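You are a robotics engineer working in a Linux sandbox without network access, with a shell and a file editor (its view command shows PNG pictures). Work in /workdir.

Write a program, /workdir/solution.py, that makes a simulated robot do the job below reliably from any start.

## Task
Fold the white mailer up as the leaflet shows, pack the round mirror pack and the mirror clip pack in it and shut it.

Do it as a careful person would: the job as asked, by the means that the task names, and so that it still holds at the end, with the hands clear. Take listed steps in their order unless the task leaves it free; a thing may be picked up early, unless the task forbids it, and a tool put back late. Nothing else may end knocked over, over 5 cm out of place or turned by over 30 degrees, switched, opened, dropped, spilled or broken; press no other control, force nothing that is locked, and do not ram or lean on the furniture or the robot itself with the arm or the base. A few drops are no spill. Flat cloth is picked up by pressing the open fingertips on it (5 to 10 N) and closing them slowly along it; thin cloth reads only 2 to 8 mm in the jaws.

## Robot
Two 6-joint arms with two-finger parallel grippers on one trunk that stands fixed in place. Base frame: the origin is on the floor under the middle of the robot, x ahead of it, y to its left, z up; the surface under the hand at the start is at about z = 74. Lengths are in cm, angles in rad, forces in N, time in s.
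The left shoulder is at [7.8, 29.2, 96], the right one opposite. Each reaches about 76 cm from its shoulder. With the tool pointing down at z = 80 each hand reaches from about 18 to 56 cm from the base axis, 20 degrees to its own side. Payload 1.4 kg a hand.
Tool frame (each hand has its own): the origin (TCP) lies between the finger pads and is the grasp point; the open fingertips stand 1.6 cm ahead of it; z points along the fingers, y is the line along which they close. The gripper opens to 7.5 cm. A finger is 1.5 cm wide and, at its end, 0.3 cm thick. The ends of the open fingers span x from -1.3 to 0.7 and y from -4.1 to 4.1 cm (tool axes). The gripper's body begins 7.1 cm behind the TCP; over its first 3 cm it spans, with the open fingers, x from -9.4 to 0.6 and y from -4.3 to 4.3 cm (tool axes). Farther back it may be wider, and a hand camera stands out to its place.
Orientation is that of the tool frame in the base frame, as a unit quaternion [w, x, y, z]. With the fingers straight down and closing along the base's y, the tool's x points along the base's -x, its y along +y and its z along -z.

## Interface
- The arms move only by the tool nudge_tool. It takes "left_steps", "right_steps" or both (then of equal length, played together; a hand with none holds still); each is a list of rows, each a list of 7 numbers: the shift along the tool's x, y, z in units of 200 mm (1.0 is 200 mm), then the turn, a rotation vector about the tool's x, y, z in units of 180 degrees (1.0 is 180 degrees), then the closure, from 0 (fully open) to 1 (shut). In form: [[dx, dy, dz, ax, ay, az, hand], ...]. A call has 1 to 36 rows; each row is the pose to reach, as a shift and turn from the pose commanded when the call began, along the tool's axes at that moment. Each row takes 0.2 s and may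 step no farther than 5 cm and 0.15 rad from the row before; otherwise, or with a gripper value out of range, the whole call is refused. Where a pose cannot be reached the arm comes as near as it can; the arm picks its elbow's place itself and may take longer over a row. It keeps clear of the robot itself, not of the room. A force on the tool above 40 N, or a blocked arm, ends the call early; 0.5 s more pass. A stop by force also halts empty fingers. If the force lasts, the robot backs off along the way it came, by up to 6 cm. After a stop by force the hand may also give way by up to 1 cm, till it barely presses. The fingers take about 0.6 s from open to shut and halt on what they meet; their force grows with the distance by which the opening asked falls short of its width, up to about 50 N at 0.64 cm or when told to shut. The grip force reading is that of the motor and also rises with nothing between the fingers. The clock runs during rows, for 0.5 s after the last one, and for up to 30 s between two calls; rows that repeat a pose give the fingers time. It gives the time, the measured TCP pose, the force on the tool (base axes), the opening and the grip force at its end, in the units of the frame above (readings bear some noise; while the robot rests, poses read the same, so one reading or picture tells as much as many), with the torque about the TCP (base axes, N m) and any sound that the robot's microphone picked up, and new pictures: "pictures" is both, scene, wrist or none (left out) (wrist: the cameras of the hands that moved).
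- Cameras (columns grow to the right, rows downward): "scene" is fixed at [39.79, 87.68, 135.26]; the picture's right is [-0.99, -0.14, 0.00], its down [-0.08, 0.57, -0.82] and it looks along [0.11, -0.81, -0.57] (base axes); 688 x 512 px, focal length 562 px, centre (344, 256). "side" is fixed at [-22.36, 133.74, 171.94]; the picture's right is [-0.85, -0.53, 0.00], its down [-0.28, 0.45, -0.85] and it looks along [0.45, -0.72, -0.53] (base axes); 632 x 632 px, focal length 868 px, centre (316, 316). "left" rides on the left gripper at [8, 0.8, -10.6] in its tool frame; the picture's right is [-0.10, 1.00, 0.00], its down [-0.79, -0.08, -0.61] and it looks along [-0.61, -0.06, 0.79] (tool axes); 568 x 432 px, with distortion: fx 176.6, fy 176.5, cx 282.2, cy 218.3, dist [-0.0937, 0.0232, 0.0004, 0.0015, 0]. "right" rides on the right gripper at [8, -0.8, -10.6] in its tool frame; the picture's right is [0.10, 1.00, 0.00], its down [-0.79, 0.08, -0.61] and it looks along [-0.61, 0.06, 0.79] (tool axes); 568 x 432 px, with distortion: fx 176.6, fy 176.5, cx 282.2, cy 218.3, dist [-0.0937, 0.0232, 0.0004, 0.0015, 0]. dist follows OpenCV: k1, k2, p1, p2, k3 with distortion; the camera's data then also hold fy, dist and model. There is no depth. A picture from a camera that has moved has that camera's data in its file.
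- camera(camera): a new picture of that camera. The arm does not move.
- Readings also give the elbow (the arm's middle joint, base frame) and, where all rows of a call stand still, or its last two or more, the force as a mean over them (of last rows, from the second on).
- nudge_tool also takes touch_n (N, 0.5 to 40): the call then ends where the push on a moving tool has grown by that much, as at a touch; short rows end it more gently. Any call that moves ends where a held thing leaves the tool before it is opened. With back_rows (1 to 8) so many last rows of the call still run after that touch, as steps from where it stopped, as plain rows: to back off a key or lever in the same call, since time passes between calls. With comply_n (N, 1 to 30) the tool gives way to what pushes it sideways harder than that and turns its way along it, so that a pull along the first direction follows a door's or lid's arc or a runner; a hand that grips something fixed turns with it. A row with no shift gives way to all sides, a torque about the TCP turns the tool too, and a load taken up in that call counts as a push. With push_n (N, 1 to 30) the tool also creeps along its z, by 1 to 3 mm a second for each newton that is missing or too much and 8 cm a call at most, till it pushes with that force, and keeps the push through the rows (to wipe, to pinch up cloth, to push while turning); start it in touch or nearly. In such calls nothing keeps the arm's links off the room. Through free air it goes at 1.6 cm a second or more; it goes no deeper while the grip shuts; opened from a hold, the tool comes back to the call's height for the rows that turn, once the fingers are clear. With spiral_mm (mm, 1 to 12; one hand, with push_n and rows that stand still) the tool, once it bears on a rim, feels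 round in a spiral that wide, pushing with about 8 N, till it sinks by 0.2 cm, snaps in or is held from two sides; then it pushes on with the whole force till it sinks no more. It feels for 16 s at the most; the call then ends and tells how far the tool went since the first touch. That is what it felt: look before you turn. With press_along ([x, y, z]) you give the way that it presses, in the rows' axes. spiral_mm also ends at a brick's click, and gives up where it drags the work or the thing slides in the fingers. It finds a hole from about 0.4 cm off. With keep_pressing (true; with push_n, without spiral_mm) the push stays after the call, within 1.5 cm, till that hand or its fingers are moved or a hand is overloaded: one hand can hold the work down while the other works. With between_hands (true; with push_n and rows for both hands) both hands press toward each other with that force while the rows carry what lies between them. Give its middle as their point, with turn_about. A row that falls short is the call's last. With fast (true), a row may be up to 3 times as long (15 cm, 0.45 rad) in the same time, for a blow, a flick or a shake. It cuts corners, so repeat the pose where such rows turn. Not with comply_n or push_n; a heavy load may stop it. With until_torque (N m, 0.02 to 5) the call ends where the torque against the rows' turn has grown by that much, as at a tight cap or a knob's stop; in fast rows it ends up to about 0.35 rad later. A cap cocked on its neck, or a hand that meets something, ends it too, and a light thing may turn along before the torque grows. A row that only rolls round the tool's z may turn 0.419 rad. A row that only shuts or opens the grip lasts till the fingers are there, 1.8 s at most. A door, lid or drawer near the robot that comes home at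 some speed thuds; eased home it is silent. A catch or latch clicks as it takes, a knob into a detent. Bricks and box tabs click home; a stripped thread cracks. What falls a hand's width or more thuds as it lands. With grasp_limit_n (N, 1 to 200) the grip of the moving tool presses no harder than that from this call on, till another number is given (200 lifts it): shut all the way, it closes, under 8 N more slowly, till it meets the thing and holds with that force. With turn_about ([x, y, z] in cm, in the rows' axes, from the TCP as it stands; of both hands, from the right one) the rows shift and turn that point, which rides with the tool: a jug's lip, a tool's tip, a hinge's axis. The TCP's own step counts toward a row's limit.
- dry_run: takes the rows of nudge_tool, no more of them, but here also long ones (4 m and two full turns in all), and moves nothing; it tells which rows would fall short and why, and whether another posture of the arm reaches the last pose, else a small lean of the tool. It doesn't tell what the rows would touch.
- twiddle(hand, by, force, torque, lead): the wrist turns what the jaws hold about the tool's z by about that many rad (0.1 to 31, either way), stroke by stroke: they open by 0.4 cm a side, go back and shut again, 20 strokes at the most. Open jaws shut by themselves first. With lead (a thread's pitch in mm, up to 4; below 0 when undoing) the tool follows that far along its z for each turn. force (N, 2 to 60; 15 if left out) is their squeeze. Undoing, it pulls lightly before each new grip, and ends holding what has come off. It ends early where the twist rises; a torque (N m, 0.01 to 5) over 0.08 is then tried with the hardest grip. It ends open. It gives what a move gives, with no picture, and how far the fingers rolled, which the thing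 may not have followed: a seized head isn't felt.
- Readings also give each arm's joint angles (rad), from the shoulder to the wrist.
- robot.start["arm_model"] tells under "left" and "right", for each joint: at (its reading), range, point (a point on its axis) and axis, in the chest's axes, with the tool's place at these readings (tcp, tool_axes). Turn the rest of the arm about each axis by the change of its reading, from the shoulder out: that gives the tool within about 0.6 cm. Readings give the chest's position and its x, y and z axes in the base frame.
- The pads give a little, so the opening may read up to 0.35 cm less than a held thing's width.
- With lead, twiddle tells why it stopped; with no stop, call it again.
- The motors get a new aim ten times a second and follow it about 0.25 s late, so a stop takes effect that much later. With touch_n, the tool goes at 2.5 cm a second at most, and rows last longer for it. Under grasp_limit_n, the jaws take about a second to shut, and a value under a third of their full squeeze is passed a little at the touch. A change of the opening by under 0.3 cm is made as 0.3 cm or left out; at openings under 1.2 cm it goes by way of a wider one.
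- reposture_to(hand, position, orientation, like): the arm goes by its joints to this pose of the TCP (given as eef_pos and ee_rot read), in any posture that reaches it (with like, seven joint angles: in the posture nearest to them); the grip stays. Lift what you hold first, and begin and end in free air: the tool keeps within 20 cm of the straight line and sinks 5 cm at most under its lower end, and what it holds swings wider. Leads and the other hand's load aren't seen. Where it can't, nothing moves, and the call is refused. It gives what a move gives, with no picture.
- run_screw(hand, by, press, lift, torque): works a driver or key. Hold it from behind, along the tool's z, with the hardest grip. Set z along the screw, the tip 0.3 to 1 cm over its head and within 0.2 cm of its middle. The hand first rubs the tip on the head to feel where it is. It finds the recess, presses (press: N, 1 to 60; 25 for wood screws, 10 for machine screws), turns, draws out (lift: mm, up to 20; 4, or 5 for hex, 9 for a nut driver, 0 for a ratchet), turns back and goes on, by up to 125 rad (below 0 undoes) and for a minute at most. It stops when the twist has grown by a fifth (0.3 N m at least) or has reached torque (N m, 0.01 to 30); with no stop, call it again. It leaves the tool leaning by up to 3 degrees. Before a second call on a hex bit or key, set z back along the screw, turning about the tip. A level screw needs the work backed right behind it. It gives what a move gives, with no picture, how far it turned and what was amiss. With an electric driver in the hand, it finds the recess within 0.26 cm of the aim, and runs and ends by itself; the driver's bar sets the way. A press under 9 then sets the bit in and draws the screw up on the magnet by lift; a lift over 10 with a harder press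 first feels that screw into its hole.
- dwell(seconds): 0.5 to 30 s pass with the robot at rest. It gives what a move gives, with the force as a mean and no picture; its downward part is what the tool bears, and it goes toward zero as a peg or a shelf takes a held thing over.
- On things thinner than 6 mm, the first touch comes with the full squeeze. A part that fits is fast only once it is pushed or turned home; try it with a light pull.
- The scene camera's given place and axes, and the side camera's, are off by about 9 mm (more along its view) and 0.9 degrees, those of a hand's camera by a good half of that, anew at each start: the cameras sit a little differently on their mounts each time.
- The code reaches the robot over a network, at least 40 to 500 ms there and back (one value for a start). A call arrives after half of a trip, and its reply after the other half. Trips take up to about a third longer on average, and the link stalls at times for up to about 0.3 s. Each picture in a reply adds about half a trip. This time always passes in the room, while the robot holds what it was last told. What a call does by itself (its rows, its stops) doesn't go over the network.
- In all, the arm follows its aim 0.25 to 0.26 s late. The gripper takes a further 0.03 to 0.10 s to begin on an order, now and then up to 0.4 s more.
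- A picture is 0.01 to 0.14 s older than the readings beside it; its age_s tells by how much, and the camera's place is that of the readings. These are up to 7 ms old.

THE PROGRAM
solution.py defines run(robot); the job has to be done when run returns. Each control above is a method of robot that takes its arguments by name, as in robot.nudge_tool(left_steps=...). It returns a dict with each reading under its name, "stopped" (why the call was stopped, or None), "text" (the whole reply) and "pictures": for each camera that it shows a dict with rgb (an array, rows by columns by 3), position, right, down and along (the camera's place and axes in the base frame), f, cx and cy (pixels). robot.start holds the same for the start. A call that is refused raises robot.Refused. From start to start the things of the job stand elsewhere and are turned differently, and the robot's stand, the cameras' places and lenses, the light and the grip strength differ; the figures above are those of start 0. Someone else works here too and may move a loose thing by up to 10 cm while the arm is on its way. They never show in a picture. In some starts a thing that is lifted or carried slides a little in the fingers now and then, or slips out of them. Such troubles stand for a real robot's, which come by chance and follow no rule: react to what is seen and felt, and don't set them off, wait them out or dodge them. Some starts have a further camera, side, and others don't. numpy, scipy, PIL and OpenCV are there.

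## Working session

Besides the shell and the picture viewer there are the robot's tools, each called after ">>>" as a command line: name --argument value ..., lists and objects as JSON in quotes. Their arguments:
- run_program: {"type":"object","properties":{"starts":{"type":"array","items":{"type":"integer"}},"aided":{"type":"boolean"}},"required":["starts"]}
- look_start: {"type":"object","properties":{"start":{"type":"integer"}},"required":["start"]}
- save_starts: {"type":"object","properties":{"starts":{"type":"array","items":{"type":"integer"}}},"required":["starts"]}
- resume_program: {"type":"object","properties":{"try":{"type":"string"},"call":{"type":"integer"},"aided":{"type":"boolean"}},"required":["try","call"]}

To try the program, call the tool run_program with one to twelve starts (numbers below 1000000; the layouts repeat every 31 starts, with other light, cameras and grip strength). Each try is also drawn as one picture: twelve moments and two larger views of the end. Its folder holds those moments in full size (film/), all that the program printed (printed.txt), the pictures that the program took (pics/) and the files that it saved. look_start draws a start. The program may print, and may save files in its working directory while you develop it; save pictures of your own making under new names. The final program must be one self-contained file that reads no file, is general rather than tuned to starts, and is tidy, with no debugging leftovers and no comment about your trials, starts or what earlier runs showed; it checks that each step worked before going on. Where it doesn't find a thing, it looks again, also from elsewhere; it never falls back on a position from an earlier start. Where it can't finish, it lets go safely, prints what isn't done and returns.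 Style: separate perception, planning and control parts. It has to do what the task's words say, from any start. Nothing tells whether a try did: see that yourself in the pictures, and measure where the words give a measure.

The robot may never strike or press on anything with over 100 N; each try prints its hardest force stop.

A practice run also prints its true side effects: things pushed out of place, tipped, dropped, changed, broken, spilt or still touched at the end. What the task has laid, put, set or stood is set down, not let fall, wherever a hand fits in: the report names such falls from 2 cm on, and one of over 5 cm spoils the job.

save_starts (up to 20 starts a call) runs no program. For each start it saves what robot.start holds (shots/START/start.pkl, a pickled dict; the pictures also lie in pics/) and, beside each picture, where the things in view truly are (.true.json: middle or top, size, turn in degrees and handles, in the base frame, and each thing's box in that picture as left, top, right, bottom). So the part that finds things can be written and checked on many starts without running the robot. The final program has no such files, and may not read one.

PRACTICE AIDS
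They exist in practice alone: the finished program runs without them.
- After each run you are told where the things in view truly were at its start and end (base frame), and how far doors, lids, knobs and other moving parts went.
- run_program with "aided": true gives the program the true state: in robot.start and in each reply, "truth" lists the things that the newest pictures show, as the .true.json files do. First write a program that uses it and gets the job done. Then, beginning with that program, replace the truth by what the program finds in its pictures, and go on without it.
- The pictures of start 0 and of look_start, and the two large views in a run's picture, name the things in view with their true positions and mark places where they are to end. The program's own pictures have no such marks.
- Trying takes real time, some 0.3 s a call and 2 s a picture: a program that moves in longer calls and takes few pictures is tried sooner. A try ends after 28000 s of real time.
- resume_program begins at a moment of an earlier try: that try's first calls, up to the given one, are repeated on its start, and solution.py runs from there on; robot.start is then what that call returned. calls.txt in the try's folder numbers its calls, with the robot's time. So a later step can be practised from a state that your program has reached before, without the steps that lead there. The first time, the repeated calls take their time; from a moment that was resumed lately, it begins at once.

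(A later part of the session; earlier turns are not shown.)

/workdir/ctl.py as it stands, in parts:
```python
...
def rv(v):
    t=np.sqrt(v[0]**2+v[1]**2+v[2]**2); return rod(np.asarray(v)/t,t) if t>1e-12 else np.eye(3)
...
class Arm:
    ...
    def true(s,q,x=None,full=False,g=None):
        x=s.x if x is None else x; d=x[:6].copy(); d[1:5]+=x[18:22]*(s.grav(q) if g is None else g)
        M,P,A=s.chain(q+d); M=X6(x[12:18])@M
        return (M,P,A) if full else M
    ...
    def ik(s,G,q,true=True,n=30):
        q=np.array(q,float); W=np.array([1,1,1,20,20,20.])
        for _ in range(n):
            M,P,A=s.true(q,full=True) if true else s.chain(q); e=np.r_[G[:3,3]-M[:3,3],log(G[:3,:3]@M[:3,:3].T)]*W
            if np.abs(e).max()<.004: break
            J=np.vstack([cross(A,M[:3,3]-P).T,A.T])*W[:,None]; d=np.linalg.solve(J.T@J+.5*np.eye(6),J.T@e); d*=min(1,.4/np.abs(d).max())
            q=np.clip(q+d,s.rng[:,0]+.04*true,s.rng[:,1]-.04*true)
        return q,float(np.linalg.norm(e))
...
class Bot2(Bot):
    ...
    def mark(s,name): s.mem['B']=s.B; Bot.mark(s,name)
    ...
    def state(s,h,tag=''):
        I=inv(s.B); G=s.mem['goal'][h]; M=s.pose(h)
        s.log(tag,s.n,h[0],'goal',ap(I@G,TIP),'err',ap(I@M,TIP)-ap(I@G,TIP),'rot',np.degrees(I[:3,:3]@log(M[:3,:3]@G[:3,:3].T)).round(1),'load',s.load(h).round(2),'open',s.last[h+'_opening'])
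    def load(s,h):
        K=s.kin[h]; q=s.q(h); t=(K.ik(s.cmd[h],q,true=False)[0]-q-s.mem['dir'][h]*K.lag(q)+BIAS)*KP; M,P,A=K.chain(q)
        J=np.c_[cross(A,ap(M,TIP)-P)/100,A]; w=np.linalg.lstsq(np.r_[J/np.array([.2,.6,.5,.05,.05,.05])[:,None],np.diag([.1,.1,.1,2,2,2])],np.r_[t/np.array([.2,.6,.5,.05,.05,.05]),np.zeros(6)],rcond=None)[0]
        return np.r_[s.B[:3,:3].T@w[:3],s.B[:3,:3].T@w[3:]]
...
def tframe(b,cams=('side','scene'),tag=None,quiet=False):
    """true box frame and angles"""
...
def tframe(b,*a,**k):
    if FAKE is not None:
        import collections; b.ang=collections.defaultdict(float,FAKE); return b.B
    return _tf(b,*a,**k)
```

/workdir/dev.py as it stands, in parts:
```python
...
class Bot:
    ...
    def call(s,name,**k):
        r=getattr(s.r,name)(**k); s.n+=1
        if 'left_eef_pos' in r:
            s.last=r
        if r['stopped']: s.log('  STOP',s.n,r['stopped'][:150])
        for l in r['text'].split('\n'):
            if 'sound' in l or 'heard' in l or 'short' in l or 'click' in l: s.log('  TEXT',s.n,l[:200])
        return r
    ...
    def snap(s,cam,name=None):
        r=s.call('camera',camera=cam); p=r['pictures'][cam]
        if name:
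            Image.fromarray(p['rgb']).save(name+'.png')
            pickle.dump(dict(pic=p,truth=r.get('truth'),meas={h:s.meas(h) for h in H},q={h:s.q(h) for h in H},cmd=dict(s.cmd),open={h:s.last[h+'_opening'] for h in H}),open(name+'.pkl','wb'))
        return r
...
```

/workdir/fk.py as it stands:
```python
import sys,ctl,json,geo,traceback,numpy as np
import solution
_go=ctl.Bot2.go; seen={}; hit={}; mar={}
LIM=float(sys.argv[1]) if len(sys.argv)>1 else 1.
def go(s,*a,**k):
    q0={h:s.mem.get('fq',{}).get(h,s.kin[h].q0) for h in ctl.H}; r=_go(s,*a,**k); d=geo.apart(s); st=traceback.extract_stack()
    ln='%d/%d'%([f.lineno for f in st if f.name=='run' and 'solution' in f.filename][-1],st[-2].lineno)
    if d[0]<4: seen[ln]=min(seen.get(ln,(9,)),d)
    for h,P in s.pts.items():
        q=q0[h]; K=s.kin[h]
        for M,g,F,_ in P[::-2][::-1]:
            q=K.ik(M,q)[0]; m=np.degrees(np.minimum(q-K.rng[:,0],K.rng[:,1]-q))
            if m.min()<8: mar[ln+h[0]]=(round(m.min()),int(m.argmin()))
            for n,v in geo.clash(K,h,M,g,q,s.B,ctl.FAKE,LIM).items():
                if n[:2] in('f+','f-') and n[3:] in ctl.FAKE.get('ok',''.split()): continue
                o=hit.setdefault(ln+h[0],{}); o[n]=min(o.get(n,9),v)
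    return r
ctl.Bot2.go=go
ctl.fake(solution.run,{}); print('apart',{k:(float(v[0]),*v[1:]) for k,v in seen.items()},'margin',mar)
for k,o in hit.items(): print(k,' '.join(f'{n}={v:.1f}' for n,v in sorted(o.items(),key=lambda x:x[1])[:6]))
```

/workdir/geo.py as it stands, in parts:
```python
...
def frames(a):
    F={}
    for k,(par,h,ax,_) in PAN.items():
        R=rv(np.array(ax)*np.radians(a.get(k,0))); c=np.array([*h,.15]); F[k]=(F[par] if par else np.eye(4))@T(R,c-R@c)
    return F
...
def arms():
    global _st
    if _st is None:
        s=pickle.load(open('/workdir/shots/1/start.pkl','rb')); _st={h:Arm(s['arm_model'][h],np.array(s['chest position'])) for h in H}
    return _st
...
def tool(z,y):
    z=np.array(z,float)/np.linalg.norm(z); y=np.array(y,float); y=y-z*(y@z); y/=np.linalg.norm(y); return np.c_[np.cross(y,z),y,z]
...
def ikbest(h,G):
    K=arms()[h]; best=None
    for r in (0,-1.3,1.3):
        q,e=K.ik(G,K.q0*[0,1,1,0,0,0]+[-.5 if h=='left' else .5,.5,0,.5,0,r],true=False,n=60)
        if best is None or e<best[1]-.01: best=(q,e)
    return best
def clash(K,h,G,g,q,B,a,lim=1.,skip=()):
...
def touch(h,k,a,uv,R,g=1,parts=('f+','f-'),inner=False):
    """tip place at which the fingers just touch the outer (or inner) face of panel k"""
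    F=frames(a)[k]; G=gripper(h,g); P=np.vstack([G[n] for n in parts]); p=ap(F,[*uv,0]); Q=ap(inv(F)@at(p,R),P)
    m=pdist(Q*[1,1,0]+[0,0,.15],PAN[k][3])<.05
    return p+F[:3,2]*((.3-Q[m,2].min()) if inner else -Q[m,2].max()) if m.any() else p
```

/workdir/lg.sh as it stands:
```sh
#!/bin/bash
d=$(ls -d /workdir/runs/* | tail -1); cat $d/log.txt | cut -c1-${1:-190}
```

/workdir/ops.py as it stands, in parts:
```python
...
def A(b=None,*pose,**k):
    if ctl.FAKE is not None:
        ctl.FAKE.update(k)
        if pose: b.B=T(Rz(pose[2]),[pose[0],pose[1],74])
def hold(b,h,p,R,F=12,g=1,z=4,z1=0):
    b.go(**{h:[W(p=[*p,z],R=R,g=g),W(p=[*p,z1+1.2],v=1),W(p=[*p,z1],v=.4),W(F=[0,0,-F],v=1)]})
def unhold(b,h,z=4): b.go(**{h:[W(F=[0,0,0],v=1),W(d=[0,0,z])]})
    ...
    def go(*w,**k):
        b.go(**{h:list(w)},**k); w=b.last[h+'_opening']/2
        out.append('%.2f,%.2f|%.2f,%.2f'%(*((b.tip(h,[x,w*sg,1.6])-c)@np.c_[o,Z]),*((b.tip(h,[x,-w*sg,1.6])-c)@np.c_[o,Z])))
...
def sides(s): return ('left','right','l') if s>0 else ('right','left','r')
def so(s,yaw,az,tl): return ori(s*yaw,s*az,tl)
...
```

>>> resume_program --try "050_start1" --call 419 --aided true

```text
start 1: the program ran to its end; ended at 712 s after 32 calls; force stops 0; side effects: none; picture: runs/052_start1/film.png
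truly, at the start (base frame, cm): white mailer middle [41.9, 0.4, 74.1], turned -102.0 degrees; round mirror pack middle [47.3, 37.3, 75.0], turned 138.0 degrees; white mailer inside top [42.3, 0.3, 74.3], turned -102.0 degrees; mirror clip pack middle [47.7, -33.3, 75.0], turned -54.0 degrees; white mailer right front ear middle [29.4, -10.8, 74.1], turned to -0.0 degrees (shut 90.0, open 0.0); white mailer left front ear middle [35.0, 15.6, 74.1], turned to -0.0 degrees (shut 90.0, open 0.0); white mailer right outer wall middle [38.9, -13.5, 74.1], turned to 0.0 degrees (shut 90.0, open 0.0); white mailer right wall top middle [38.1, -17.1, 74.1], turned to 0.0 degrees (shut 90.0, open 0.0); white mailer left wall top middle [45.6, 17.9, 74.1], turned to 0.0 degrees (shut 90.0, open 0.0); white mailer left outer wall middle [44.8, 14.3, 74.1], turned to 0.0 degrees (shut 90.0, open 0.0); white mailer right inner wall middle [37.4, -20.7, 74.1], turned to 0.0 degrees (shut 90.0, open 0.0); white mailer left inner wall middle [46.3, 21.4, 74.1], turned to 0.0 degrees (shut 90.0, open 0.0); white mailer front wall middle [32.1, 2.4, 74.1], turned to 0.0 degrees (shut 90.0, open 0.0); white mailer right back ear middle [48.7, -14.9, 74.1], turned to 0.0 degrees (shut 90.0, open 0.0); white mailer left back ear middle [54.3, 11.5, 74.1], turned to 0.0 degrees (shut 90.0, open 0.0); white mailer back wall middle [51.7, -1.7, 74.1], turned to -0.0 degrees (shut 90.0, open 0.0)
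truly, at the end (base frame, cm): white mailer middle [40.5, 3.1, 74.1], turned -97.0 degrees; round mirror pack middle [47.3, 37.3, 75.0], turned 138.0 degrees; white mailer inside top [40.9, 3.1, 74.3], turned -97.0 degrees; mirror clip pack middle [47.7, -33.3, 75.0], turned -54.0 degrees; white mailer left wall top middle [41.8, 13.6, 80.8], turned to 91.1 degrees (shut 90.0, open 0.0); white mailer right wall top middle [39.3, -7.3, 80.9], turned to 85.7 degrees (shut 90.0, open 0.0); white mailer left outer wall middle [41.8, 13.9, 77.5], turned to 89.6 degrees (shut 90.0, open 0.0); white mailer left inner wall middle [41.8, 13.2, 77.5], turned to 88.3 degrees (shut 90.0, open 0.0); white mailer right outer wall middle [39.2, -7.6, 77.5], turned to 89.6 degrees (shut 90.0, open 0.0); white mailer right inner wall middle [39.3, -6.9, 77.6], turned to 93.7 degrees (shut 90.0, open 0.0); white mailer left lid wing middle [51.6, 14.0, 86.8], turned to 14.9 degrees (shut 90.0, open 0.0); white mailer right lid wing middle [49.2, -10.2, 86.5], turned to -1.5 degrees (shut 90.0, open 0.0); white mailer front wall middle [33.9, 4.0, 77.5], turned to 89.2 degrees (shut 90.0, open 0.0); white mailer lid middle [50.6, 1.9, 86.4], turned to -30.4 degrees (shut 90.0, open 0.0); white mailer back wall middle [47.2, 2.3, 77.5], turned to 89.1 degrees (shut 90.0, open 0.0); white mailer tuck flap middle [55.5, 1.3, 94.5], turned to 0.1 degrees (shut 90.0, open 0.0)
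truly, parts that move: white mailer right front ear turns from 90 (shut) to 0 (open) degrees: -0 at the start, -0 to 90 on the way, 89.6 at the end; white mailer left front ear turns from 90 (shut) to 0 (open) degrees: -0 at the start, -0 to 89.6 on the way, 89.6 at the end; white mailer right outer wall turns from 90 (shut) to 0 (open) degrees: 0 at the start, 0 to 90.4 on the way, 89.6 at the end; white mailer right wall top turns from 90 (shut) to 0 (open) degrees: 0 at the start, -1.5 to 99.4 on the way, 85.7 at the end; white mailer left wall top turns from 90 (shut) to 0 (open) degrees: 0 at the start, 0 to 91.3 on the way, 91.1 at the end; white mailer left outer wall turns from 90 (shut) to 0 (open) degrees: 0 at the start, 0 to 89.6 on the way, 89.6 at the end; white mailer right inner wall turns from 90 (shut) to 0 (open) degrees: 0 at the start, 0 to 107.3 on the way, 93.7 at the end; white mailer left inner wall turns from 90 (shut) to 0 (open) degrees: 0 at the start, 0 to 88.3 on the way, 88.3 at the end
```

```bash
cd /workdir && ./lg.sh 160 | tail -11; python3 - <<'E'
from PIL import Image
a=Image.open('/workdir/runs/052_start1/s.png').crop((150,170,450,450)).resize((514,480),Image.LANCZOS)
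c=Image.open('/workdir/runs/052_start1/l.png').resize((631,480),Image.LANCZOS)
W=Image.new('RGB',(1145,480)); W.paste(a,(0,0)); W.paste(c,(514,0)); W.save('/workdir/v/m.png')
E
```

```text
 427 r goal [ -0.47 -10.     2.64] err [-0.07  0.51  0.78] rot [1.1 0.3 0.1] load [ 0.45  1.18 -5.09  0.18 -0.14  0.01] open 2.24
T 429 [40.5  3.2] -7.0 bw=88 fw=89 liw=88 llw=15 low=90 lwt=91 rbe=90 rfe=90 riw=58 row=90 rwt=99
pinch 431 r goal [ -0.3 -10.5   0.8] err [0.25 0.26 0.61] rot [ 1.  -0.4  0.2] load [ 0.15  1.08 -2.39 -0.27  0.03 -0.05] open 0.91
T 433 [40.5  3.2] -6.9 bw=88 fw=88 lbe=90 liw=88 llw=15 low=90 lwt=91 rbe=90 rfe=90 riw=107 row=90 rwt=73
  TEXT 435 heard: click, click
sunk 436 r goal [ -0.3 -10.5   0.8] err [ 0.14  0.17 -0.14] rot [ 0.6 -0.2  0.4] load [-0.49  0.25 -8.67 -0.17 -0.04 -0.1 ] open 0.98
T 442 [40.5  3.1] -6.9 bw=89 fw=89 lbe=90 lfe=90 liw=88 low=90 lwt=91 rbe=90 rfe=90 riw=99 row=90 rwt=80
press 443 r goal [  0.   -10.45   7.1 ] err [-0.2   0.03 -0.42] rot [0.5 0.8 0.3] load [ -0.79   0.43 -17.74  -0.24  -0.16  -0.09] open 0.0
T 449 [40.5  3.1] -6.9 fw=89 lfe=90 liw=88 llw=15 low=90 lwt=91 l=-30 rbe=90 rfe=90 riw=94 row=90 rwt=86
MARK m12 call 451
MARK end call 451
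```

View /workdir/v/m.png

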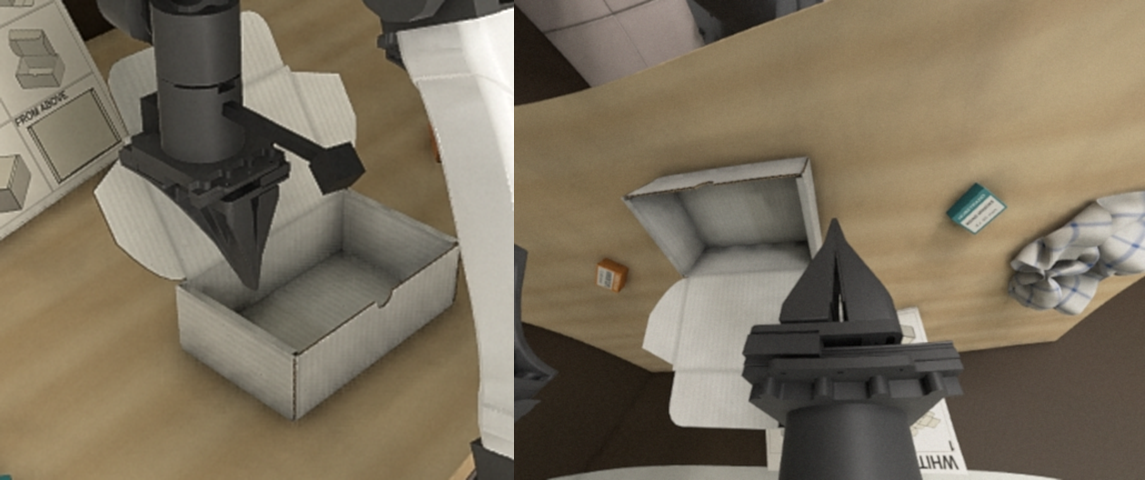

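```bash
cd /workdir
cat feas.py; cat >> ops.py <<'E'
TRAY=dict(fw=89,bw=89,lfe=90,lbe=90,rfe=90,rbe=90,low=90,lwt=90,liw=90,row=90,rwt=90,riw=90)
def tuckpose(s,l,t,ps=30,flip=1,out=0):
    F=frames({'bw':89,'l':l,'tf':t})['tf']; psi=np.radians(ps); R=F[:3,:3]@tool([-np.sin(psi),-s*np.cos(psi),0],[0,0,flip*s])
    return dict(p=ap(F,[29.3,6*s,.15])-out*R[:,2],R=R)
def wingfold(s,l,t,r=4.2,ps=30,dl=0,out=0,back=0):
    n='llw' if s>0 else 'rlw'; F=frames({'bw':89,'l':l+dl,n:t}); psi=np.radians(ps)
    R=frames({'bw':89,'l':l})['l'][:3,:3]@tool([-np.sin(psi),-s*np.cos(psi),0],[0,0,-s]); w=np.interp(t,[0,60,100,130,180],[3,5.8,5.6,3.9,.6])
    return dict(pt=[-.3,-s*w/2,1.6],p=ap(F[n],[20,s*(9.72+r),-back-np.interp(t,[0,60,110],[.5,.3,0])])+[0,s*out,0],R=R,g=1-w/7.5)
E
cat > t.py <<'E'
from ops import *
import itertools
def best(h,seq,X,y):
    K=arms()[h]; B=T(p=[X,y,74]); q=None; mm=99; cl={}
    for w,a in seq:
        G=B@at(w['p'],w['R'],w.get('pt',TIP)); q,e=ikbest(h,G) if q is None else K.ik(G,q,true=False,n=60)
        if e>.1: return 'NO'
        m=np.degrees(np.minimum(q-K.rng[:,0],K.rng[:,1]-q))
        if m.min()<mm: mm=m.min(); j=m.argmin()
        for k,v in clash(K,h,G,w.get('g',1),q,B,a,1.).items():
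            if not(k[0]=='f' and k[3:] in OK): cl[k]=min(cl.get(k,9),v)
    return f'{mm:.0f}@{j}'+''.join(f' {k}={v:.1f}' for k,v in cl.items())
if __name__=='__main__':
  OK=['tf']
  for flip,ps,l0,l1 in itertools.product((1,-1),(20,35,50),(-30,),(-30,-15)):
    seq=[(tuckpose(1,l0,0,ps,flip,4),{**TRAY,'l':l0})]+[(tuckpose(1,l,t,ps,flip),{**TRAY,'l':l,'tf':t}) for l,t in ((l0,0),(l1,45),(l1,90),(l1,135))]
    print('tuck',flip,ps,l1,[best('left',seq,X,0) for X in (32,36,40)])
  OK=['llw','l']
  for ps in (15,30,45):
    seq=[(wingfold(1,-30,0,ps=ps,out=4,back=1.5),{**TRAY,'l':-30,'tf':78})]+[(wingfold(1,-30,t,ps=ps),{**TRAY,'l':-30,'tf':78,'llw':t}) for t in (0,45,90,130,175)]
    print('wing',ps,[best('left',seq,X,0) for X in (32,36,40)])
E
python3 t.py
```

```text
"""offline: feasibility of an op over box poses"""
import sys,ctl,geo,collections,os
from ops import *
ctl.fake(lambda r:None); ctl.Bot2.log=lambda *a:None
_go=ctl.Bot2.go; st={}
def go(s,*a,**k):
    r=_go(s,*a,**k)
    for h in H:
        K=s.kin[h]; q=s.mem['fq'].get(h,K.q0); m=np.degrees(np.minimum(q-K.rng[:,0],K.rng[:,1]-q)); _,J,_=K.chain(q)
        st['m']=min(st.get('m',(99,)),(round(m.min()),h[0]+str(m.argmin())))
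        st['e']=max(st.get('e',0),np.linalg.norm(J[3]-J[1]))
        P,N,rr=cloud(K,h,s.cmd[h],s.grip[h],q); st['p']=min(st.get('p',99),np.maximum(P[:,0]-rr-16.5,P[:,2]-rr-85).min())
    st['a']=min(st.get('a',99),geo.apart(s)[0]); return r
ctl.Bot2.go=go
def feas(fn,X,y,yaw,ang={}):
    ctl.FAKE=ang; b=Bot2(ctl.Fake(),'/workdir/runs/016_start1/m1.pkl'); b.dry=False
    for h in H: b.kin[h].x*=0
    b.B=T(p=[36,0,74]); _go(b,left=W(p=[0,14,12],R=DOWN,g=1),right=W(p=[0,-14,12],R=DOWN,g=1)); b.B=T(Rz(yaw),[X,y,74]); st.clear()
    try: fn(b)
    except RuntimeError: return 'NO'
    return 'm%d%s e%.0f p%.0f a%.0f'%(*st['m'],st['e'],st['p'],st['a'])
def grid(fn,Xs,ys,yaws=(0,)):
    for y in ys:
        for w in yaws: print('y',y,'yaw',w,' | '.join(f'{X}: '+feas(fn,X,y,w) for X in Xs),flush=True)
tuck 1 20 -30 ['NO', 'NO', 'NO']
tuck 1 20 -15 ['NO', 'NO', 'NO']
tuck 1 35 -30 ['NO', 'NO', 'NO']
tuck 1 35 -15 ['NO', 'NO', 'NO']
tuck 1 50 -30 ['NO', 'NO', 'NO']
tuck 1 50 -15 ['NO', 'NO', 'NO']
tuck -1 20 -30 ['NO', 'NO', 'NO']
tuck -1 20 -15 ['NO', 'NO', 'NO']
tuck -1 35 -30 ['NO', 'NO', 'NO']
tuck -1 35 -15 ['NO', 'NO', 'NO']
tuck -1 50 -30 ['NO', 'NO', 'NO']
tuck -1 50 -15 ['NO', 'NO', 'NO']
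wing 15 ['NO', 'NO', 'NO']
wing 30 ['NO', 'NO', 'NO']
wing 45 ['NO', 'NO', 'NO']
```

```bash
cd /workdir && cat > t2.py <<'E'
from ops import *
K=arms()['left']; print(np.degrees(K.rng).round().tolist())
for P in ([46,8,88],[50,6,96],[42,6,92]):
  print(P,'rows: elevation below horizontal; cols az',list(range(0,-181,-30)))
  for el in (-15,0,15,30,45,60):
    o=[]
    for az in range(0,-181,-30):
        R0=Rz(az)@Ry(el-90)@DOWN; ok=[]
        for r in (0,90,-90,180):
            q,e=ikbest('left',at(P,R0@Rz(r)))
            if e<.1: ok.append(r)
        o.append(','.join(map(str,ok)) or '-')
    print(el,' | '.join(f'{x:12s}' for x in o))
E
python3 t2.py
```

```text
[[-148.0, 173.0], [-88.0, 118.0], [2.0, 175.0], [-88.0, 88.0], [2.0, 178.0], [-118.0, 118.0]]
[46, 8, 88] rows: elevation below horizontal; cols az [0, -30, -60, -90, -120, -150, -180]
-15 -            | -            | -            | -            | -            | -            | -           
0 -            | -            | -            | 0,-90        | -            | -            | -           
15 0,90,-90     | 0,90,-90     | 0,90,-90     | 0,-90,180    | -            | -            | -           
30 0,90,-90     | 0,90,-90     | 0,90,-90     | 0,-90,180    | -            | -            | -           
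45 0,90,-90     | 0,90,-90     | 0,90,-90     | 0,-90,180    | -            | -            | -           
60 0,90,-90     | 0,90,-90     | 0,-90        | 0,-90,180    | 0,180        | -            | -           
[50, 6, 96] rows: elevation below horizontal; cols az [0, -30, -60, -90, -120, -150, -180]
-15 -            | -            | -            | -            | -            | -            | -           
0 0,90,-90     | 0,90,-90     | 0,90,-90     | 0,90,-90     | -            | -            | -           
15 0,90,-90     | 0,90,-90     | 0,90,-90     | 0,-90,180    | -            | -            | -           
30 0,90,-90     | 0,90,-90     | 0,90,-90     | 0,-90,180    | -            | -            | -           
45 0,90,-90     | 0,90,-90     | 0,90,-90     | 0,-90,180    | -            | -            | -           
60 0,90,-90     | 0,90,-90     | 0,-90        | 0,180        | -            | -            | -           
[42, 6, 92] rows: elevation below horizontal; cols az [0, -30, -60, -90, -120, -150, -180]
-15 -            | -            | -            | -            | -            | -            | -           
0 0,90         | -            | 0            | 0,-90        | -            | -            | -           
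15 0,90,-90     | 0,90,-90     | 0,90,-90     | 0,-90        | -            | -            | -           
30 0,90,-90     | 0,90,-90     | 0,90,-90     | 0,-90,180    | -            | -            | -           
45 0,90         | 0,90,-90     | 0,90,-90     | 0,-90,180    | 0,180        | -            | -           
60 0,90         | 0,90,-90     | 0,90,-90     | 0,-90,180    | 0,180        | -            | -           
```

```bash
cd /workdir
python3 - <<'E'
s=open('ops.py').read()
s=s[:s.index('def tuckpose')]+'''def aim(s,az,el,roll=0):
    """fingers toward azimuth az (left hand; mirrored for s<0), el below the horizontal, camera on top"""
    return Rz(s*az)@Ry(el-90)@Rz(180)@DOWN@Rz(s*roll)
def wingfold(s,l,t,r=4.2,out=0,back=0,lt=None):
    n='llw' if s>0 else 'rlw'; F=frames({'bw':89,'l':l,n:t}); lt=l if lt is None else lt
    R=aim(s,-82,32); R=rv(R[:,2]*np.radians(-s*np.clip(-lt+1,-10,15)))@R; w=np.interp(t,[0,60,100,130,180],[3,5.8,5.6,3.9,.6]); sg=-np.sign(R[0,1])
    return dict(pt=[-.3,sg*w/2,1.6],p=ap(F[n],[20.3,s*(9.72+r),-back-np.interp(t,[0,60,110],[.5,.3,0])])+[0,s*out,0],R=R,g=1-w/7.5)
'''
open('ops.py','w').write(s)
s=open('t.py').read(); s=s[:s.index("  OK=['tf']")]+'''  OK=['llw','l']
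  print(wingfold(1,-10,90)['R'].round(2),frames({'bw':89,'l':-10})['l'][:3,2])
  for l,t,o in ((-30,0,4),(-30,0,0),(-12,45,0),(-8,90,0),(-5,130,0),(-5,175,0)):
    seq=[(wingfold(1,l,t,out=o,back=1.5*(t==0)),{**TRAY,'l':l,'llw':t})]
    print(l,t,[best('left',seq,X,y) for X,y in ((35,0),(38,0),(41,0),(41,4),(41,-4))])
'''
open('t.py','w').write(s)
E
python3 t.py
```

```text
[[ 0.26 -0.96  0.12]
 [-0.49 -0.24 -0.84]
 [ 0.83  0.16 -0.53]] [-0.98  0.    0.19]
-30 0 ['13@5', '12@5', '11@5', '20@5', '2@5']
-30 0 ['2@5', '2@5', '2@5', '11@5', 'NO']
-12 45 ['3@5', '3@5', '3@5', '13@5', 'NO']
-8 90 ['NO', 'NO', 'NO', '9@5', 'NO']
-5 130 ['NO', 'NO', 'NO', '4@5', 'NO']
-5 175 ['NO', 'NO', 'NO', 'NO', 'NO']
```

```bash
cd /workdir && sed -i "s/@Ry(el-90)@Rz(180)@DOWN@Rz(s\*roll)/@Ry(el-90)@DOWN@Rz(s*roll)/; s/camera on top/camera below/; s/aim(s,-82,32); R=rv(R\[:,2\]\*np.radians(-s\*np.clip(-lt+1,-10,15)))@R/aim(s,-83,20); R=Ry(np.clip(-lt+1,-10,12))@R/" ops.py && python3 t.py
```

```text
[[-0.22  0.97  0.05]
 [ 0.34  0.12 -0.93]
 [-0.91 -0.19 -0.36]] [-0.98  0.    0.19]
-30 0 ['19@4', '19@4', '19@4', '2@3', '19@4']
-30 0 ['19@4', '19@4', '19@4', '19@4', '20@4']
-12 45 ['19@4', '19@4', '19@4', '19@4', '21@4']
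-8 90 ['21@4', '21@4', '21@4', '19@4', '23@4']
-5 130 ['24@4', '24@4', '23@4', '20@4', '26@4']
-5 175 ['26@4 f+:tf=0.2 f-:tf=0.7', '25@4 f+:tf=0.2 f-:tf=0.7', '24@4 f+:tf=0.2 f-:tf=0.7', '21@4 f+:tf=0.2 f-:tf=0.7', '28@4 f+:tf=0.2 f-:tf=0.7']
```

```bash
cd /workdir && cat >> ops.py <<'E'
def rimhold(b,s,F=14):
    h=sides(s)[0]; R=Ry(-12)@so(s,0,-90,30); p=np.array([-3.5,10.5*s,7.05])
    b.go(**{h:W(p=p+[0,3*s,5],R=R,g=1)},hold=5,grasp_limit_n=20); b.go(**{h:[W(p=p+1.2*Z,v=1.5),W(p=p,v=.4),W(F=-F*Z,v=1)]}); b.state(h,'rim')
def wingop(b,s,top=172,dwell=15):
    h,o,n=sides(s); l0=b.ang.get('l',-30); t0=b.ang.get(n+'lw',0); go=lambda *w,**k: b.go(**{h:list(w)},**k)
    def wp(t,l,f=1,**k):
        x=wingfold(s,l,t,**k); N=frames({'bw':89,'l':l,n+'lw':t})[n+'lw'][:3,2]; F=f*np.interp(t,[0,30,110,140,170],[.3,1.2,2.2,1.5,0])*N
        if t>110: F=F*[0,1,0]
        return W(**{**x,'p':x['p']+.08*F},F=F,v=1)
    x=wp(t0,l0,0,back=1.5,out=4.5); go({**x,'p':x['p']+[-5,3*s,3],'v':3},{**x,'v':2},wp(t0,l0,0,back=1.5),grasp_limit_n=20)
    l1=max(l0+14,-8)
    for seg in (((t0+10,l0+7),(35,l0+13)),((55,(l0+15+l1)/2),(75,l1),(95,l1)),((115,l1),(135,l1)),((155,l1),(top,l1))):
        go(*[wp(t,l) for t,l in seg]); b.state(h); tframe(b,('side',h,o))
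    b.call('dwell',seconds=dwell)
    go(*[wp(t,l1,0) for t in (150,130,110,95)]); go(wp(90,l1,0,out=6))
def lidpt(h,e,tf,uv,R,k='tf'):
    a={'bw':89,'l':91-e,'tf':tf}; return touch(h,k,a,uv,R),frames(a)
def swing(b,e1=22):
    e0=91-b.ang.get('l',0); w=[]
    for e in np.linspace(e0+8,e1,7):
        u=np.interp(e,[30,95],[1,0]); R=aim(1,-83+25*u,22+36*u); p,F=lidpt('left',e,0,(23.5,6),R,'l'); w.append(W(p=p,R=R,g=1,F=F['l'][:3,2]*np.interp(e,[20,e0],[1.1,0]),v=1.2))
    b.go(left=[{**w[0],'p':w[0]['p']+[0,9,0],'v':3},w[0]]); b.go(left=w[1:4]); b.state('left'); tframe(b,('side','left','right')); b.go(left=w[4:]); b.state('left'); tframe(b,('side','left','right'))
    b.go(left=[{**x,'F':0*Z} for x in w[-2:-5:-1]]+[W(d=[0,3,4])])
def tuckpath(b,y=1,r=4):
    e0=91-b.ang.get('l',40); R=aim(1,-55,52); go=lambda *w,**k: b.go(left=list(w),**k)
    def wp(e,tf,f=1,off=0):
        p,Fr=lidpt('left',e,tf,(26.32+r,y),R); c=[ap(Fr['l'],[13.37,0,.15]),ap(Fr['l'],[26.32,0,.15])]
        J=np.array([[-(p-x)[2],(p-x)[0]] for x in c])/100; M=f*.003*np.array([np.clip(.6*(e0-e)+4,0,32),.42*tf+7*(tf>5)])
        fx,fz=np.linalg.solve(J.T@J+np.eye(2)*1e-4,J.T@M); F=np.array([fx,0,fz])
        return W(p=p+.08*F-off*Fr['tf'][:3,2],R=R,g=1,F=F,v=.8)
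    go({**wp(e0,0,0,3),'v':3},wp(e0,0,0,1))
    for seg in (((e0-10,3),(20,8),(12,14)),((12,30),(12,45)),((15,60),(19,75)),((25,86),(32,96)),((32,105),(32,114)),((24,110),(16,102))):
        go(*[wp(*x) for x in seg]); b.state('left'); tframe(b,('side','left','right'))
E
cat > solution.py <<'E'
import sys; sys.path.insert(0,'/workdir')
from ops import *
ALL=('side','left','right')
@guard
def run(robot):
    b=Bot2(robot,'/workdir/runs/052_start1/m12.pkl'); b.dry=False; A(**TRAY,l=-30,llw=15,ok=['rlw','l','lwt','low','liw']); b.B=tframe(b,ALL); b.ang['l']=-30
    rimhold(b,1); wingop(b,-1); A(rlw=95,l=-15,ok=['llw','l','rwt','row','riw']); b.go(right=W(p=[0,-18,16])); unhold(b,'left'); b.go(left=W(p=[-3,18,14])); b.B=tframe(b,ALL); b.mark('m13')
    rimhold(b,-1); wingop(b,1); A(llw=95,l=-10); b.go(left=W(p=[2,18,20])); b.B=tframe(b,ALL); b.snap('side','w'); b.mark('m14')
E
python3 fk.py .7
```

```text
UNREACHABLE left [ 5.04 21.47 15.62] [-0.19  0.88  1.12  1.5   0.49 -1.68] 1.021282707733176
[(10, 'run'), (8, 'run'), (155, 'wingop'), (150, '<lambda>'), (6, 'go'), (86, 'go')]
apart {} margin {}
7/148l f+:lfe=0.3 f-:lfe=0.4
7/150r body:rlw=0.4
7/24l f+:low=0.0 f+:lwt=0.0 f-:lwt=0.0 f-:liw=0.1 f-:low=0.2 f+:liw=0.2
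8/148r f-:rfe=0.3 f+:rfe=0.4
```

```bash
cd /workdir && python3 - <<'E'
s=open('ops.py').read()
s=s.replace("go({**x,'p':x['p']+[-5,3*s,3],'v':3},{**x,'v':2},","go({**x,'p':x['p']+[-6,2*s,4],'v':3,'R':aim(s,-65,40)},{**x,'v':2},")
s=s.replace("R=aim(s,-83,20); R=Ry(np.clip(-lt+1,-10,12))@R","R=aim(s,-78,21); R=Ry(np.clip(-lt+1,-10,10))@R")
open('ops.py','w').write(s)
E
sed -i "s/b.go(right=W(p=\[0,-18,16\]))/b.go(right=W(p=[0,-18,16],R=aim(-1,-65,45)))/; s/b.go(left=W(p=\[2,18,20\]))/b.go(left=W(p=[2,18,20],R=aim(1,-65,40)))/" solution.py; python3 fk.py .7
```

```text
fake ok
apart {} margin {}
7/148l f+:lfe=0.3 f-:lfe=0.4
7/24l f+:low=0.0 f+:lwt=0.0 f-:lwt=0.0 f-:liw=0.1 f-:low=0.2 f+:liw=0.2
8/148r f-:rfe=0.3 f+:rfe=0.4
8/150l body:llw=0.0
```

>>> resume_program --try "052_start1" --call 451 --aided true

```text
start 1: the program ran to its end; ended at 766 s after 33 calls; force stops 0; side effects: none; picture: runs/053_start1/film.png
truly, at the start (base frame, cm): white mailer middle [41.9, 0.4, 74.1], turned -102.0 degrees; round mirror pack middle [47.3, 37.3, 75.0], turned 138.0 degrees; white mailer inside top [42.3, 0.3, 74.3], turned -102.0 degrees; mirror clip pack middle [47.7, -33.3, 75.0], turned -54.0 degrees; white mailer right front ear middle [29.4, -10.8, 74.1], turned to -0.0 degrees (shut 90.0, open 0.0); white mailer left front ear middle [35.0, 15.6, 74.1], turned to -0.0 degrees (shut 90.0, open 0.0); white mailer right outer wall middle [38.9, -13.5, 74.1], turned to 0.0 degrees (shut 90.0, open 0.0); white mailer right wall top middle [38.1, -17.1, 74.1], turned to 0.0 degrees (shut 90.0, open 0.0); white mailer left wall top middle [45.6, 17.9, 74.1], turned to 0.0 degrees (shut 90.0, open 0.0); white mailer left outer wall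 middle [44.8, 14.3, 74.1], turned to 0.0 degrees (shut 90.0, open 0.0); white mailer right inner wall middle [37.4, -20.7, 74.1], turned to 0.0 degrees (shut 90.0, open 0.0); white mailer left inner wall middle [46.3, 21.4, 74.1], turned to 0.0 degrees (shut 90.0, open 0.0); white mailer front wall middle [32.1, 2.4, 74.1], turned to 0.0 degrees (shut 90.0, open 0.0); white mailer right back ear middle [48.7, -14.9, 74.1], turned to 0.0 degrees (shut 90.0, open 0.0); white mailer left back ear middle [54.3, 11.5, 74.1], turned to 0.0 degrees (shut 90.0, open 0.0); white mailer back wall middle [51.7, -1.7, 74.1], turned to -0.0 degrees (shut 90.0, open 0.0)
truly, at the end (base frame, cm): white mailer middle [36.2, 8.3, 74.1], turned -127.0 degrees; round mirror pack middle [47.3, 37.3, 75.0], turned 138.0 degrees; white mailer inside top [36.5, 8.1, 74.3], turned -127.0 degrees; mirror clip pack middle [47.7, -33.3, 75.0], turned -54.0 degrees; white mailer left wall top middle [42.5, 16.7, 80.8], turned to 91.0 degrees (shut 90.0, open 0.0); white mailer right outer wall middle [29.7, -0.4, 77.5], turned to 89.6 degrees (shut 90.0, open 0.0); white mailer left front ear middle [39.6, 18.9, 77.4], turned to 89.6 degrees (shut 90.0, open 0.0); white mailer right wall top middle [29.9, -0.1, 80.9], turned to 85.6 degrees (shut 90.0, open 0.0); white mailer right inner wall middle [30.1, 0.2, 77.6], turned to 93.7 degrees (shut 90.0, open 0.0); white mailer left outer wall middle [42.7, 17.0, 77.5], turned to 89.6 degrees (shut 90.0, open 0.0); white mailer left lid wing middle [49.6, 13.4, 87.4], turned to 15.0 degrees (shut 90.0, open 0.0); white mailer left inner wall middle [42.3, 16.4, 77.5], turned to 88.4 degrees (shut 90.0, open 0.0); white mailer right lid wing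 middle [35.4, -6.3, 87.3], turned to 4.7 degrees (shut 90.0, open 0.0); white mailer left back ear middle [45.4, 14.6, 77.3], turned to 89.6 degrees (shut 90.0, open 0.0); white mailer front wall middle [30.9, 12.3, 77.5], turned to 89.5 degrees (shut 90.0, open 0.0); white mailer lid middle [42.9, 3.3, 87.1], turned to -16.1 degrees (shut 90.0, open 0.0)
truly, parts that move: white mailer right front ear turns from 90 (shut) to 0 (open) degrees: -0 at the start, -0 to 90 on the way, 89.6 at the end; white mailer left front ear turns from 90 (shut) to 0 (open) degrees: -0 at the start, -0 to 90 on the way, 89.6 at the end; white mailer right outer wall turns from 90 (shut) to 0 (open) degrees: 0 at the start, 0 to 90.4 on the way, 89.6 at the end; white mailer right wall top turns from 90 (shut) to 0 (open) degrees: 0 at the start, -1.5 to 99.4 on the way, 85.6 at the end; white mailer left wall top turns from 90 (shut) to 0 (open) degrees: 0 at the start, 0 to 91.3 on the way, 91 at the end; white mailer left outer wall turns from 90 (shut) to 0 (open) degrees: 0 at the start, 0 to 90.4 on the way, 89.6 at the end; white mailer right inner wall turns from 90 (shut) to 0 (open) degrees: 0 at the start, 0 to 107.3 on the way, 93.7 at the end; white mailer left inner wall turns from 90 (shut) to 0 (open) degrees: 0 at the start, 0 to 88.4 on the way, 88.4 at the end
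unreachable [8, 155, 150, 86]
```

```bash
cd /workdir && ./lg.sh 200 | sed -E 's/ (lfe|lbe|rfe|rbe|liw|riw|low|row|lwt|rwt)=[0-9]+//g'
```

```text
T 454 [40.5  3.1] -6.9 fw=89 llw=15 l=-30
rim 456 l goal [-3.5  10.5   7.05] err [-0.4   0.16 -0.42] rot [1.  1.1 0.3] load [ -0.39   1.03 -12.46  -0.16  -0.11  -0.03] open 0.0
 458 r goal [  9.19 -13.89  13.7 ] err [ 0.28 -0.21  0.17] rot [-0.1 -0.  -0.6] load [-1.32  1.61 -0.53  0.07 -0.1  -0.03] open 4.58
T 461 [40.3  3.1] -7.9 tilt 3 74.7 bw=91 fw=89 llw=15 l=-14 rlw=12
 462 r goal [  6.43 -10.02  13.94] err [ 0.8  -0.06  0.57] rot [ 0.5 -2.  -0.4] load [-1.12  2.38 -0.4  -0.18 -0.02 -0.03] open 5.56
T 465 [39.4  2.8] -12.1 tilt 6 75.3 fw=89 llw=15 l=2 rlw=20
 466 r goal [ 6.54 -7.14 13.92] err [-0.09  0.21  0.29] rot [ 0.5 -0.5  0.5] load [ 0.7   0.67 -0.29 -0.07  0.11  0.14] open 3.53
T 469 [37.7  2.3] -19.6 tilt 8 75.6 bw=91 fw=89 llw=15 l=-4 rlw=9
 470 r goal [ 7.67 -5.7  13.74] err [-0.14 -0.01 -0.05] rot [-0.1  0.4 -0.2] load [ 0.76 -0.24 -0.07 -0.07  0.07  0.23] open 1.12
T 473 [37.7  2.3] -19.6 tilt 7 75.5 bw=91 fw=89 llw=15 l=-9 rlw=8
T 482 [36.6  2.4] -23.1 llw=15 l=-10 rlw=7
MARK m13 call 482
rim 484 r goal [ -3.5  -10.5    7.05] err [-2.56 -6.43 -4.41] rot [-14.8   4.6  -0.9] load [ 1.75 -1.81  1.36  0.22  0.26  0.28] open 0.0
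UNREACHABLE left [ 8.4  20.16 14.89] [-0.02  1.13  0.6   1.5   0.56 -1.81] 5.982806722236701
MARK end call 484
```

```bash
cd /workdir
python3 - <<'E'
import json,glob,numpy as np
o=[]
for s in range(31):
    t={}
    for f in glob.glob(f'shots/{s}/pics/*.true.json'):
        for x in json.load(open(f))['things']: t[x['name']]=x
    r=t.get('round mirror pack'); c=t.get('mirror clip pack')
    o.append((s,*(r['centre'][:2] if r else (0,0)),*(c['centre'][:2] if c else (0,0))))
o=np.array(o); dl=np.hypot(o[:,1]-7.8,o[:,2]-29.5); dr=np.hypot(o[:,3]-7.8,o[:,4]+29.5)
print(np.sort(dl).round()[[0,1,15,-4,-3,-2,-1]],np.sort(dr).round()[[0,1,15,-4,-3,-2,-1]])
s=open('ops.py').read()
s+='''
def pick(b,h,c,yaw,w,tilt=0):
    """base-frame grasp; yaw of the tool"""
    B=b.B; b.B=T(p=[0,0,74]); R=Rz(yaw)@Ry(tilt)@DOWN; go=lambda *w,**k: b.go(**{h:list(w)},**k); pt=np.array([-.6,0,.9]); p=np.array([*c[:2],1.1])
    go(W(pt=pt,p=p+9*Z,R=R,g=0),W(pt=pt,p=p+2*Z,v=1.5),W(pt=pt,p=p,v=.6)); b.state(h); go(W(g=1),hold=8,grasp_limit_n=25); b.state(h); go(W(d=2*Z,v=1),W(d=9*Z)); b.B=B
def place(b,h,c,yaw,w,tilt=0):
    R=Rz(yaw)@Ry(tilt)@DOWN; go=lambda *w,**k: b.go(**{h:list(w)},**k); pt=np.array([-.6,0,.9]); p=np.array([*c[:2],1.4])
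    go(W(pt=pt,p=p+10*Z,R=R),W(pt=pt,p=p+1.5*Z,v=1.5),W(pt=pt,p=p,F=-2*Z,v=.4)); b.state(h); go(W(g=1-(w+1.2)/7.5),hold=3); go(W(d=10*Z,v=2))
def wingclamp(s,l,t,el=25,out=0,off=0):
    n='llw' if s>0 else 'rlw'; F=frames({'bw':89,'l':l,n:t})[n]; e=np.radians(el); R=F[:3,:3]@tool([-np.sin(e),-s*np.cos(e),0],[0,0,s])
    return dict(p=ap(F,[20.3,s*11.6,.15+off])-out*R[:,2],R=R)
def wingturn(b,s,top=112):
    h,o,n=sides(s); l0=b.ang.get('l',-30); t0=b.ang.get(n+'lw',0); go=lambda *w,**k: b.go(**{h:list(w)},**k); l1=-3
    x=wingclamp(s,l0,t0); R=Ry(np.clip(-l0+1,-10,10))@aim(s,-76+.7*t0,25); z=R[:,2]; p=x['p']
    go(W(p=p-8*z+[-5,0,3],R=aim(s,-60,40),g=.3),W(p=p-7*z,R=R),W(p=p,v=1.2)); b.state(h)
    go(W(**wingclamp(s,-10,22),g=.75,v=1)); go(W(g=1),hold=6,grasp_limit_n=12); b.state(h); tframe(b,('side',h,o))
    go(*[W(**wingclamp(s,l1,t),M=[0,0,s*.001*t],v=1.5) for t in np.linspace(35,top,5)]); b.state(h); tframe(b,('side',h,o)); b.call('dwell',seconds=4)
    go(*[W(**wingclamp(s,l1,t),v=2) for t in (90,75,60)]); go(W(g=.55),hold=2); go(W(**wingclamp(s,l1,60,out=6)))
def wingop(b,s,top=172,dwell=15):
    h,o,n=sides(s); l=b.ang.get('l',-8); t0=b.ang.get(n+'lw',55); go=lambda *w,**k: b.go(**{h:list(w)},**k)
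    def wp(t,f=1,**k):
        x=wingfold(s,l,t,**k); F=f*np.interp(t,[50,70,110,140,170],[.3,1.2,2.2,1.5,0])*np.array([0,-s,0])
        return W(**{**x,'p':x['p']+.08*F},F=F,v=1)
    go({**wp(t0,0,out=6),'v':3},wp(t0,0,out=1.2),grasp_limit_n=20)
    for seg in ((t0+10,80,95),(115,135),(155,top)):
        go(*[wp(t) for t in seg]); b.state(h); tframe(b,('side',h,o))
    b.call('dwell',seconds=dwell)
    go(*[wp(t,0) for t in (150,130,110,95)]); go(wp(90,0,out=6))
def floorhold(b,s): hold(b,sides(s)[0],(-3.7,3*s),so(-s,90,90,25),F=16,z=9)
'''
open('ops.py','w').write(s)
E
cat > solution.py <<'E'
import sys; sys.path.insert(0,'/workdir')
from ops import *
ALL=('side','left','right')
@guard
def run(robot):
    b=Bot2(robot,'/workdir/runs/052_start1/m12.pkl'); b.dry=False; A(**TRAY,l=-30,llw=15,ok=['rlw','l']); b.B=tframe(b,ALL); b.ang['l']=-30
    b.go(right=W(p=[-5,-22,14])); pick(b,'left',(47.3,37.3),-42,5.8); place(b,'left',(1.7,4.3),-90,5.8); b.go(left=W(p=[-5,22,14],R=DOWN))
    pick(b,'right',(47.7,-33.3),-54,4.4); place(b,'right',(1.7,-3.7),90,4.4); b.go(right=W(p=[-4,-18,14],R=aim(-1,-60,60))); b.B=tframe(b,ALL); b.snap('side','p'); b.mark('m13'); b.ang['l']=-30
    floorhold(b,1); wingturn(b,-1); A(rlw=55,l=-8); b.B=tframe(b,ALL); wingop(b,-1); A(rlw=95,ok=['llw','l']); b.go(right=W(p=[0,-18,16],R=aim(-1,-65,45))); unhold(b,'left',10); b.go(left=W(p=[-3,18,14])); b.B=tframe(b,ALL); b.mark('m14')
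    floorhold(b,-1); wingturn(b,1); A(llw=55); b.B=tframe(b,ALL); wingop(b,1); A(llw=95); b.go(left=W(p=[2,18,20],R=aim(1,-65,40))); b.B=tframe(b,ALL); b.snap('side','w'); b.mark('m15')
E
python3 fk.py .7
```

```text
[28. 29. 38. 44. 45. 45. 45.] [21. 25. 35. 43. 45. 45. 48.]
UNREACHABLE right [  8.83 -11.53  13.32] [ 0.23  0.35  2.23 -0.16  0.78 -2.02] 0.656036113628358
[(10, 'run'), (9, 'run'), (194, 'wingturn'), (191, '<lambda>'), (6, 'go'), (86, 'go')]
apart {} margin {}
7/185l f+:bw=0.0
8/185r f-:bw=0.4
9/23l f-:fw=0.5
```

```bash
cd /workdir && sed -i "s/tool(\[-np.sin(e),-s\*np.cos(e),0\],\[0,0,s\])/tool([-np.sin(e),-s*np.cos(e),0],[0,0,-s])/; s/(-3.7,3\*s)/(-3.6,3*s)/" ops.py && sed -i "s/(1.7,4.3)/(.8,4.3)/; s/(1.7,-3.7)/(1,-3.7)/" solution.py && python3 fk.py .7
```

```text
fake ok
apart {'9/191': (1.5, 'link', 'link'), '10/191': (2.7, 'body', 'link')} margin {}
7/185l f+:bw=0.5
9/23l f-:fw=0.6
9/198r body:rlw=0.2 f-:tf=0.2
9/24l f-:fw=0.6
10/23r f+:fw=0.6
10/198l body:llw=0.2 f+:tf=0.2
```

```bash
cd /workdir && sed -i "s/(-3.6,3\*s)/(-3.5,5*s)/; s/def wingturn(b,s,top=112)/def wingturn(b,s,top=102)/" ops.py && python3 fk.py .4
```

```text
fake ok
apart {} margin {}
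9/198r body:rlw=0.2 f-:tf=0.2
10/198l body:llw=0.2 f+:tf=0.2
```

>>> resume_program --try "052_start1" --call 451 --aided true

```text
start 1: the program ran to its end; ended at 887 s after 101 calls; force stops 0; side effects: mailer is still touched; picture: runs/054_start1/film.png
truly, at the start (base frame, cm): white mailer middle [41.9, 0.4, 74.1], turned -102.0 degrees; round mirror pack middle [47.3, 37.3, 75.0], turned 138.0 degrees; white mailer inside top [42.3, 0.3, 74.3], turned -102.0 degrees; mirror clip pack middle [47.7, -33.3, 75.0], turned -54.0 degrees; white mailer right front ear middle [29.4, -10.8, 74.1], turned to -0.0 degrees (shut 90.0, open 0.0); white mailer left front ear middle [35.0, 15.6, 74.1], turned to -0.0 degrees (shut 90.0, open 0.0); white mailer right outer wall middle [38.9, -13.5, 74.1], turned to 0.0 degrees (shut 90.0, open 0.0); white mailer right wall top middle [38.1, -17.1, 74.1], turned to 0.0 degrees (shut 90.0, open 0.0); white mailer left wall top middle [45.6, 17.9, 74.1], turned to 0.0 degrees (shut 90.0, open 0.0); white mailer left outer wall middle [44.8, 14.3, 74.1], turned to 0.0 degrees (shut 90.0, open 0.0); white mailer right inner wall middle [37.4, -20.7, 74.1], turned to 0.0 degrees (shut 90.0, open 0.0); white mailer left inner wall middle [46.3, 21.4, 74.1], turned to 0.0 degrees (shut 90.0, open 0.0); white mailer front wall middle [32.1, 2.4, 74.1], turned to 0.0 degrees (shut 90.0, open 0.0); white mailer right back ear middle [48.7, -14.9, 74.1], turned to 0.0 degrees (shut 90.0, open 0.0); white mailer left back ear middle [54.3, 11.5, 74.1], turned to 0.0 degrees (shut 90.0, open 0.0); white mailer back wall middle [51.7, -1.7, 74.1], turned to -0.0 degrees (shut 90.0, open 0.0)
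truly, at the end (base frame, cm): white mailer middle [42.5, 3.3, 74.1], turned -95.0 degrees; round mirror pack middle [43.0, 7.5, 75.3], turned 85.0 degrees; white mailer inside top [42.9, 3.2, 74.3], turned -95.0 degrees; mirror clip pack middle [42.0, -0.8, 75.3], turned 83.0 degrees; white mailer right front ear middle [38.0, -6.9, 77.4], turned to 89.6 degrees (shut 90.0, open 0.0); white mailer right inner wall middle [41.7, -6.8, 77.6], turned to 93.9 degrees (shut 90.0, open 0.0); white mailer right outer wall middle [41.6, -7.6, 77.5], turned to 89.6 degrees (shut 90.0, open 0.0); white mailer front wall middle [35.9, 3.8, 77.5], turned to 89.6 degrees (shut 90.0, open 0.0); white mailer right wall top middle [41.7, -7.2, 80.9], turned to 85.5 degrees (shut 90.0, open 0.0); white mailer back wall middle [49.1, 2.7, 77.5], turned to 90.5 degrees (shut 90.0, open 0.0); white mailer left lid wing middle [49.3, 12.1, 87.9], turned to 98.2 degrees (shut 90.0, open 0.0); white mailer right lid wing middle [47.8, -6.6, 87.9], turned to 96.3 degrees (shut 90.0, open 0.0); white mailer left inner wall middle [43.4, 13.4, 77.5], turned to 89.1 degrees (shut 90.0, open 0.0); white mailer left outer wall middle [43.4, 14.1, 77.5], turned to 89.6 degrees (shut 90.0, open 0.0); white mailer lid middle [50.9, 2.6, 87.1], turned to -16.7 degrees (shut 90.0, open 0.0); white mailer left wall top middle [43.4, 13.8, 80.9], turned to 90.3 degrees (shut 90.0, open 0.0)
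truly, parts that move: white mailer right front ear turns from 90 (shut) to 0 (open) degrees: -0 at the start, -0 to 89.6 on the way, 89.6 at the end; white mailer left front ear turns from 90 (shut) to 0 (open) degrees: -0 at the start, -0 to 89.6 on the way, 89.6 at the end; white mailer right outer wall turns from 90 (shut) to 0 (open) degrees: 0 at the start, 0 to 89.6 on the way, 89.6 at the end; white mailer right wall top turns from 90 (shut) to 0 (open) degrees: 0 at the start, 0 to 85.7 on the way, 85.5 at the end; white mailer left wall top turns from 90 (shut) to 0 (open) degrees: 0 at the start, 0 to 91.1 on the way, 90.3 at the end; white mailer left outer wall turns from 90 (shut) to 0 (open) degrees: 0 at the start, 0 to 89.6 on the way, 89.6 at the end; white mailer right inner wall turns from 90 (shut) to 0 (open) degrees: 0 at the start, 0 to 93.9 on the way, 93.9 at the end; white mailer left inner wall turns from 90 (shut) to 0 (open) degrees: 0 at the start, 0 to 89.1 on the way, 89.1 at the end
```

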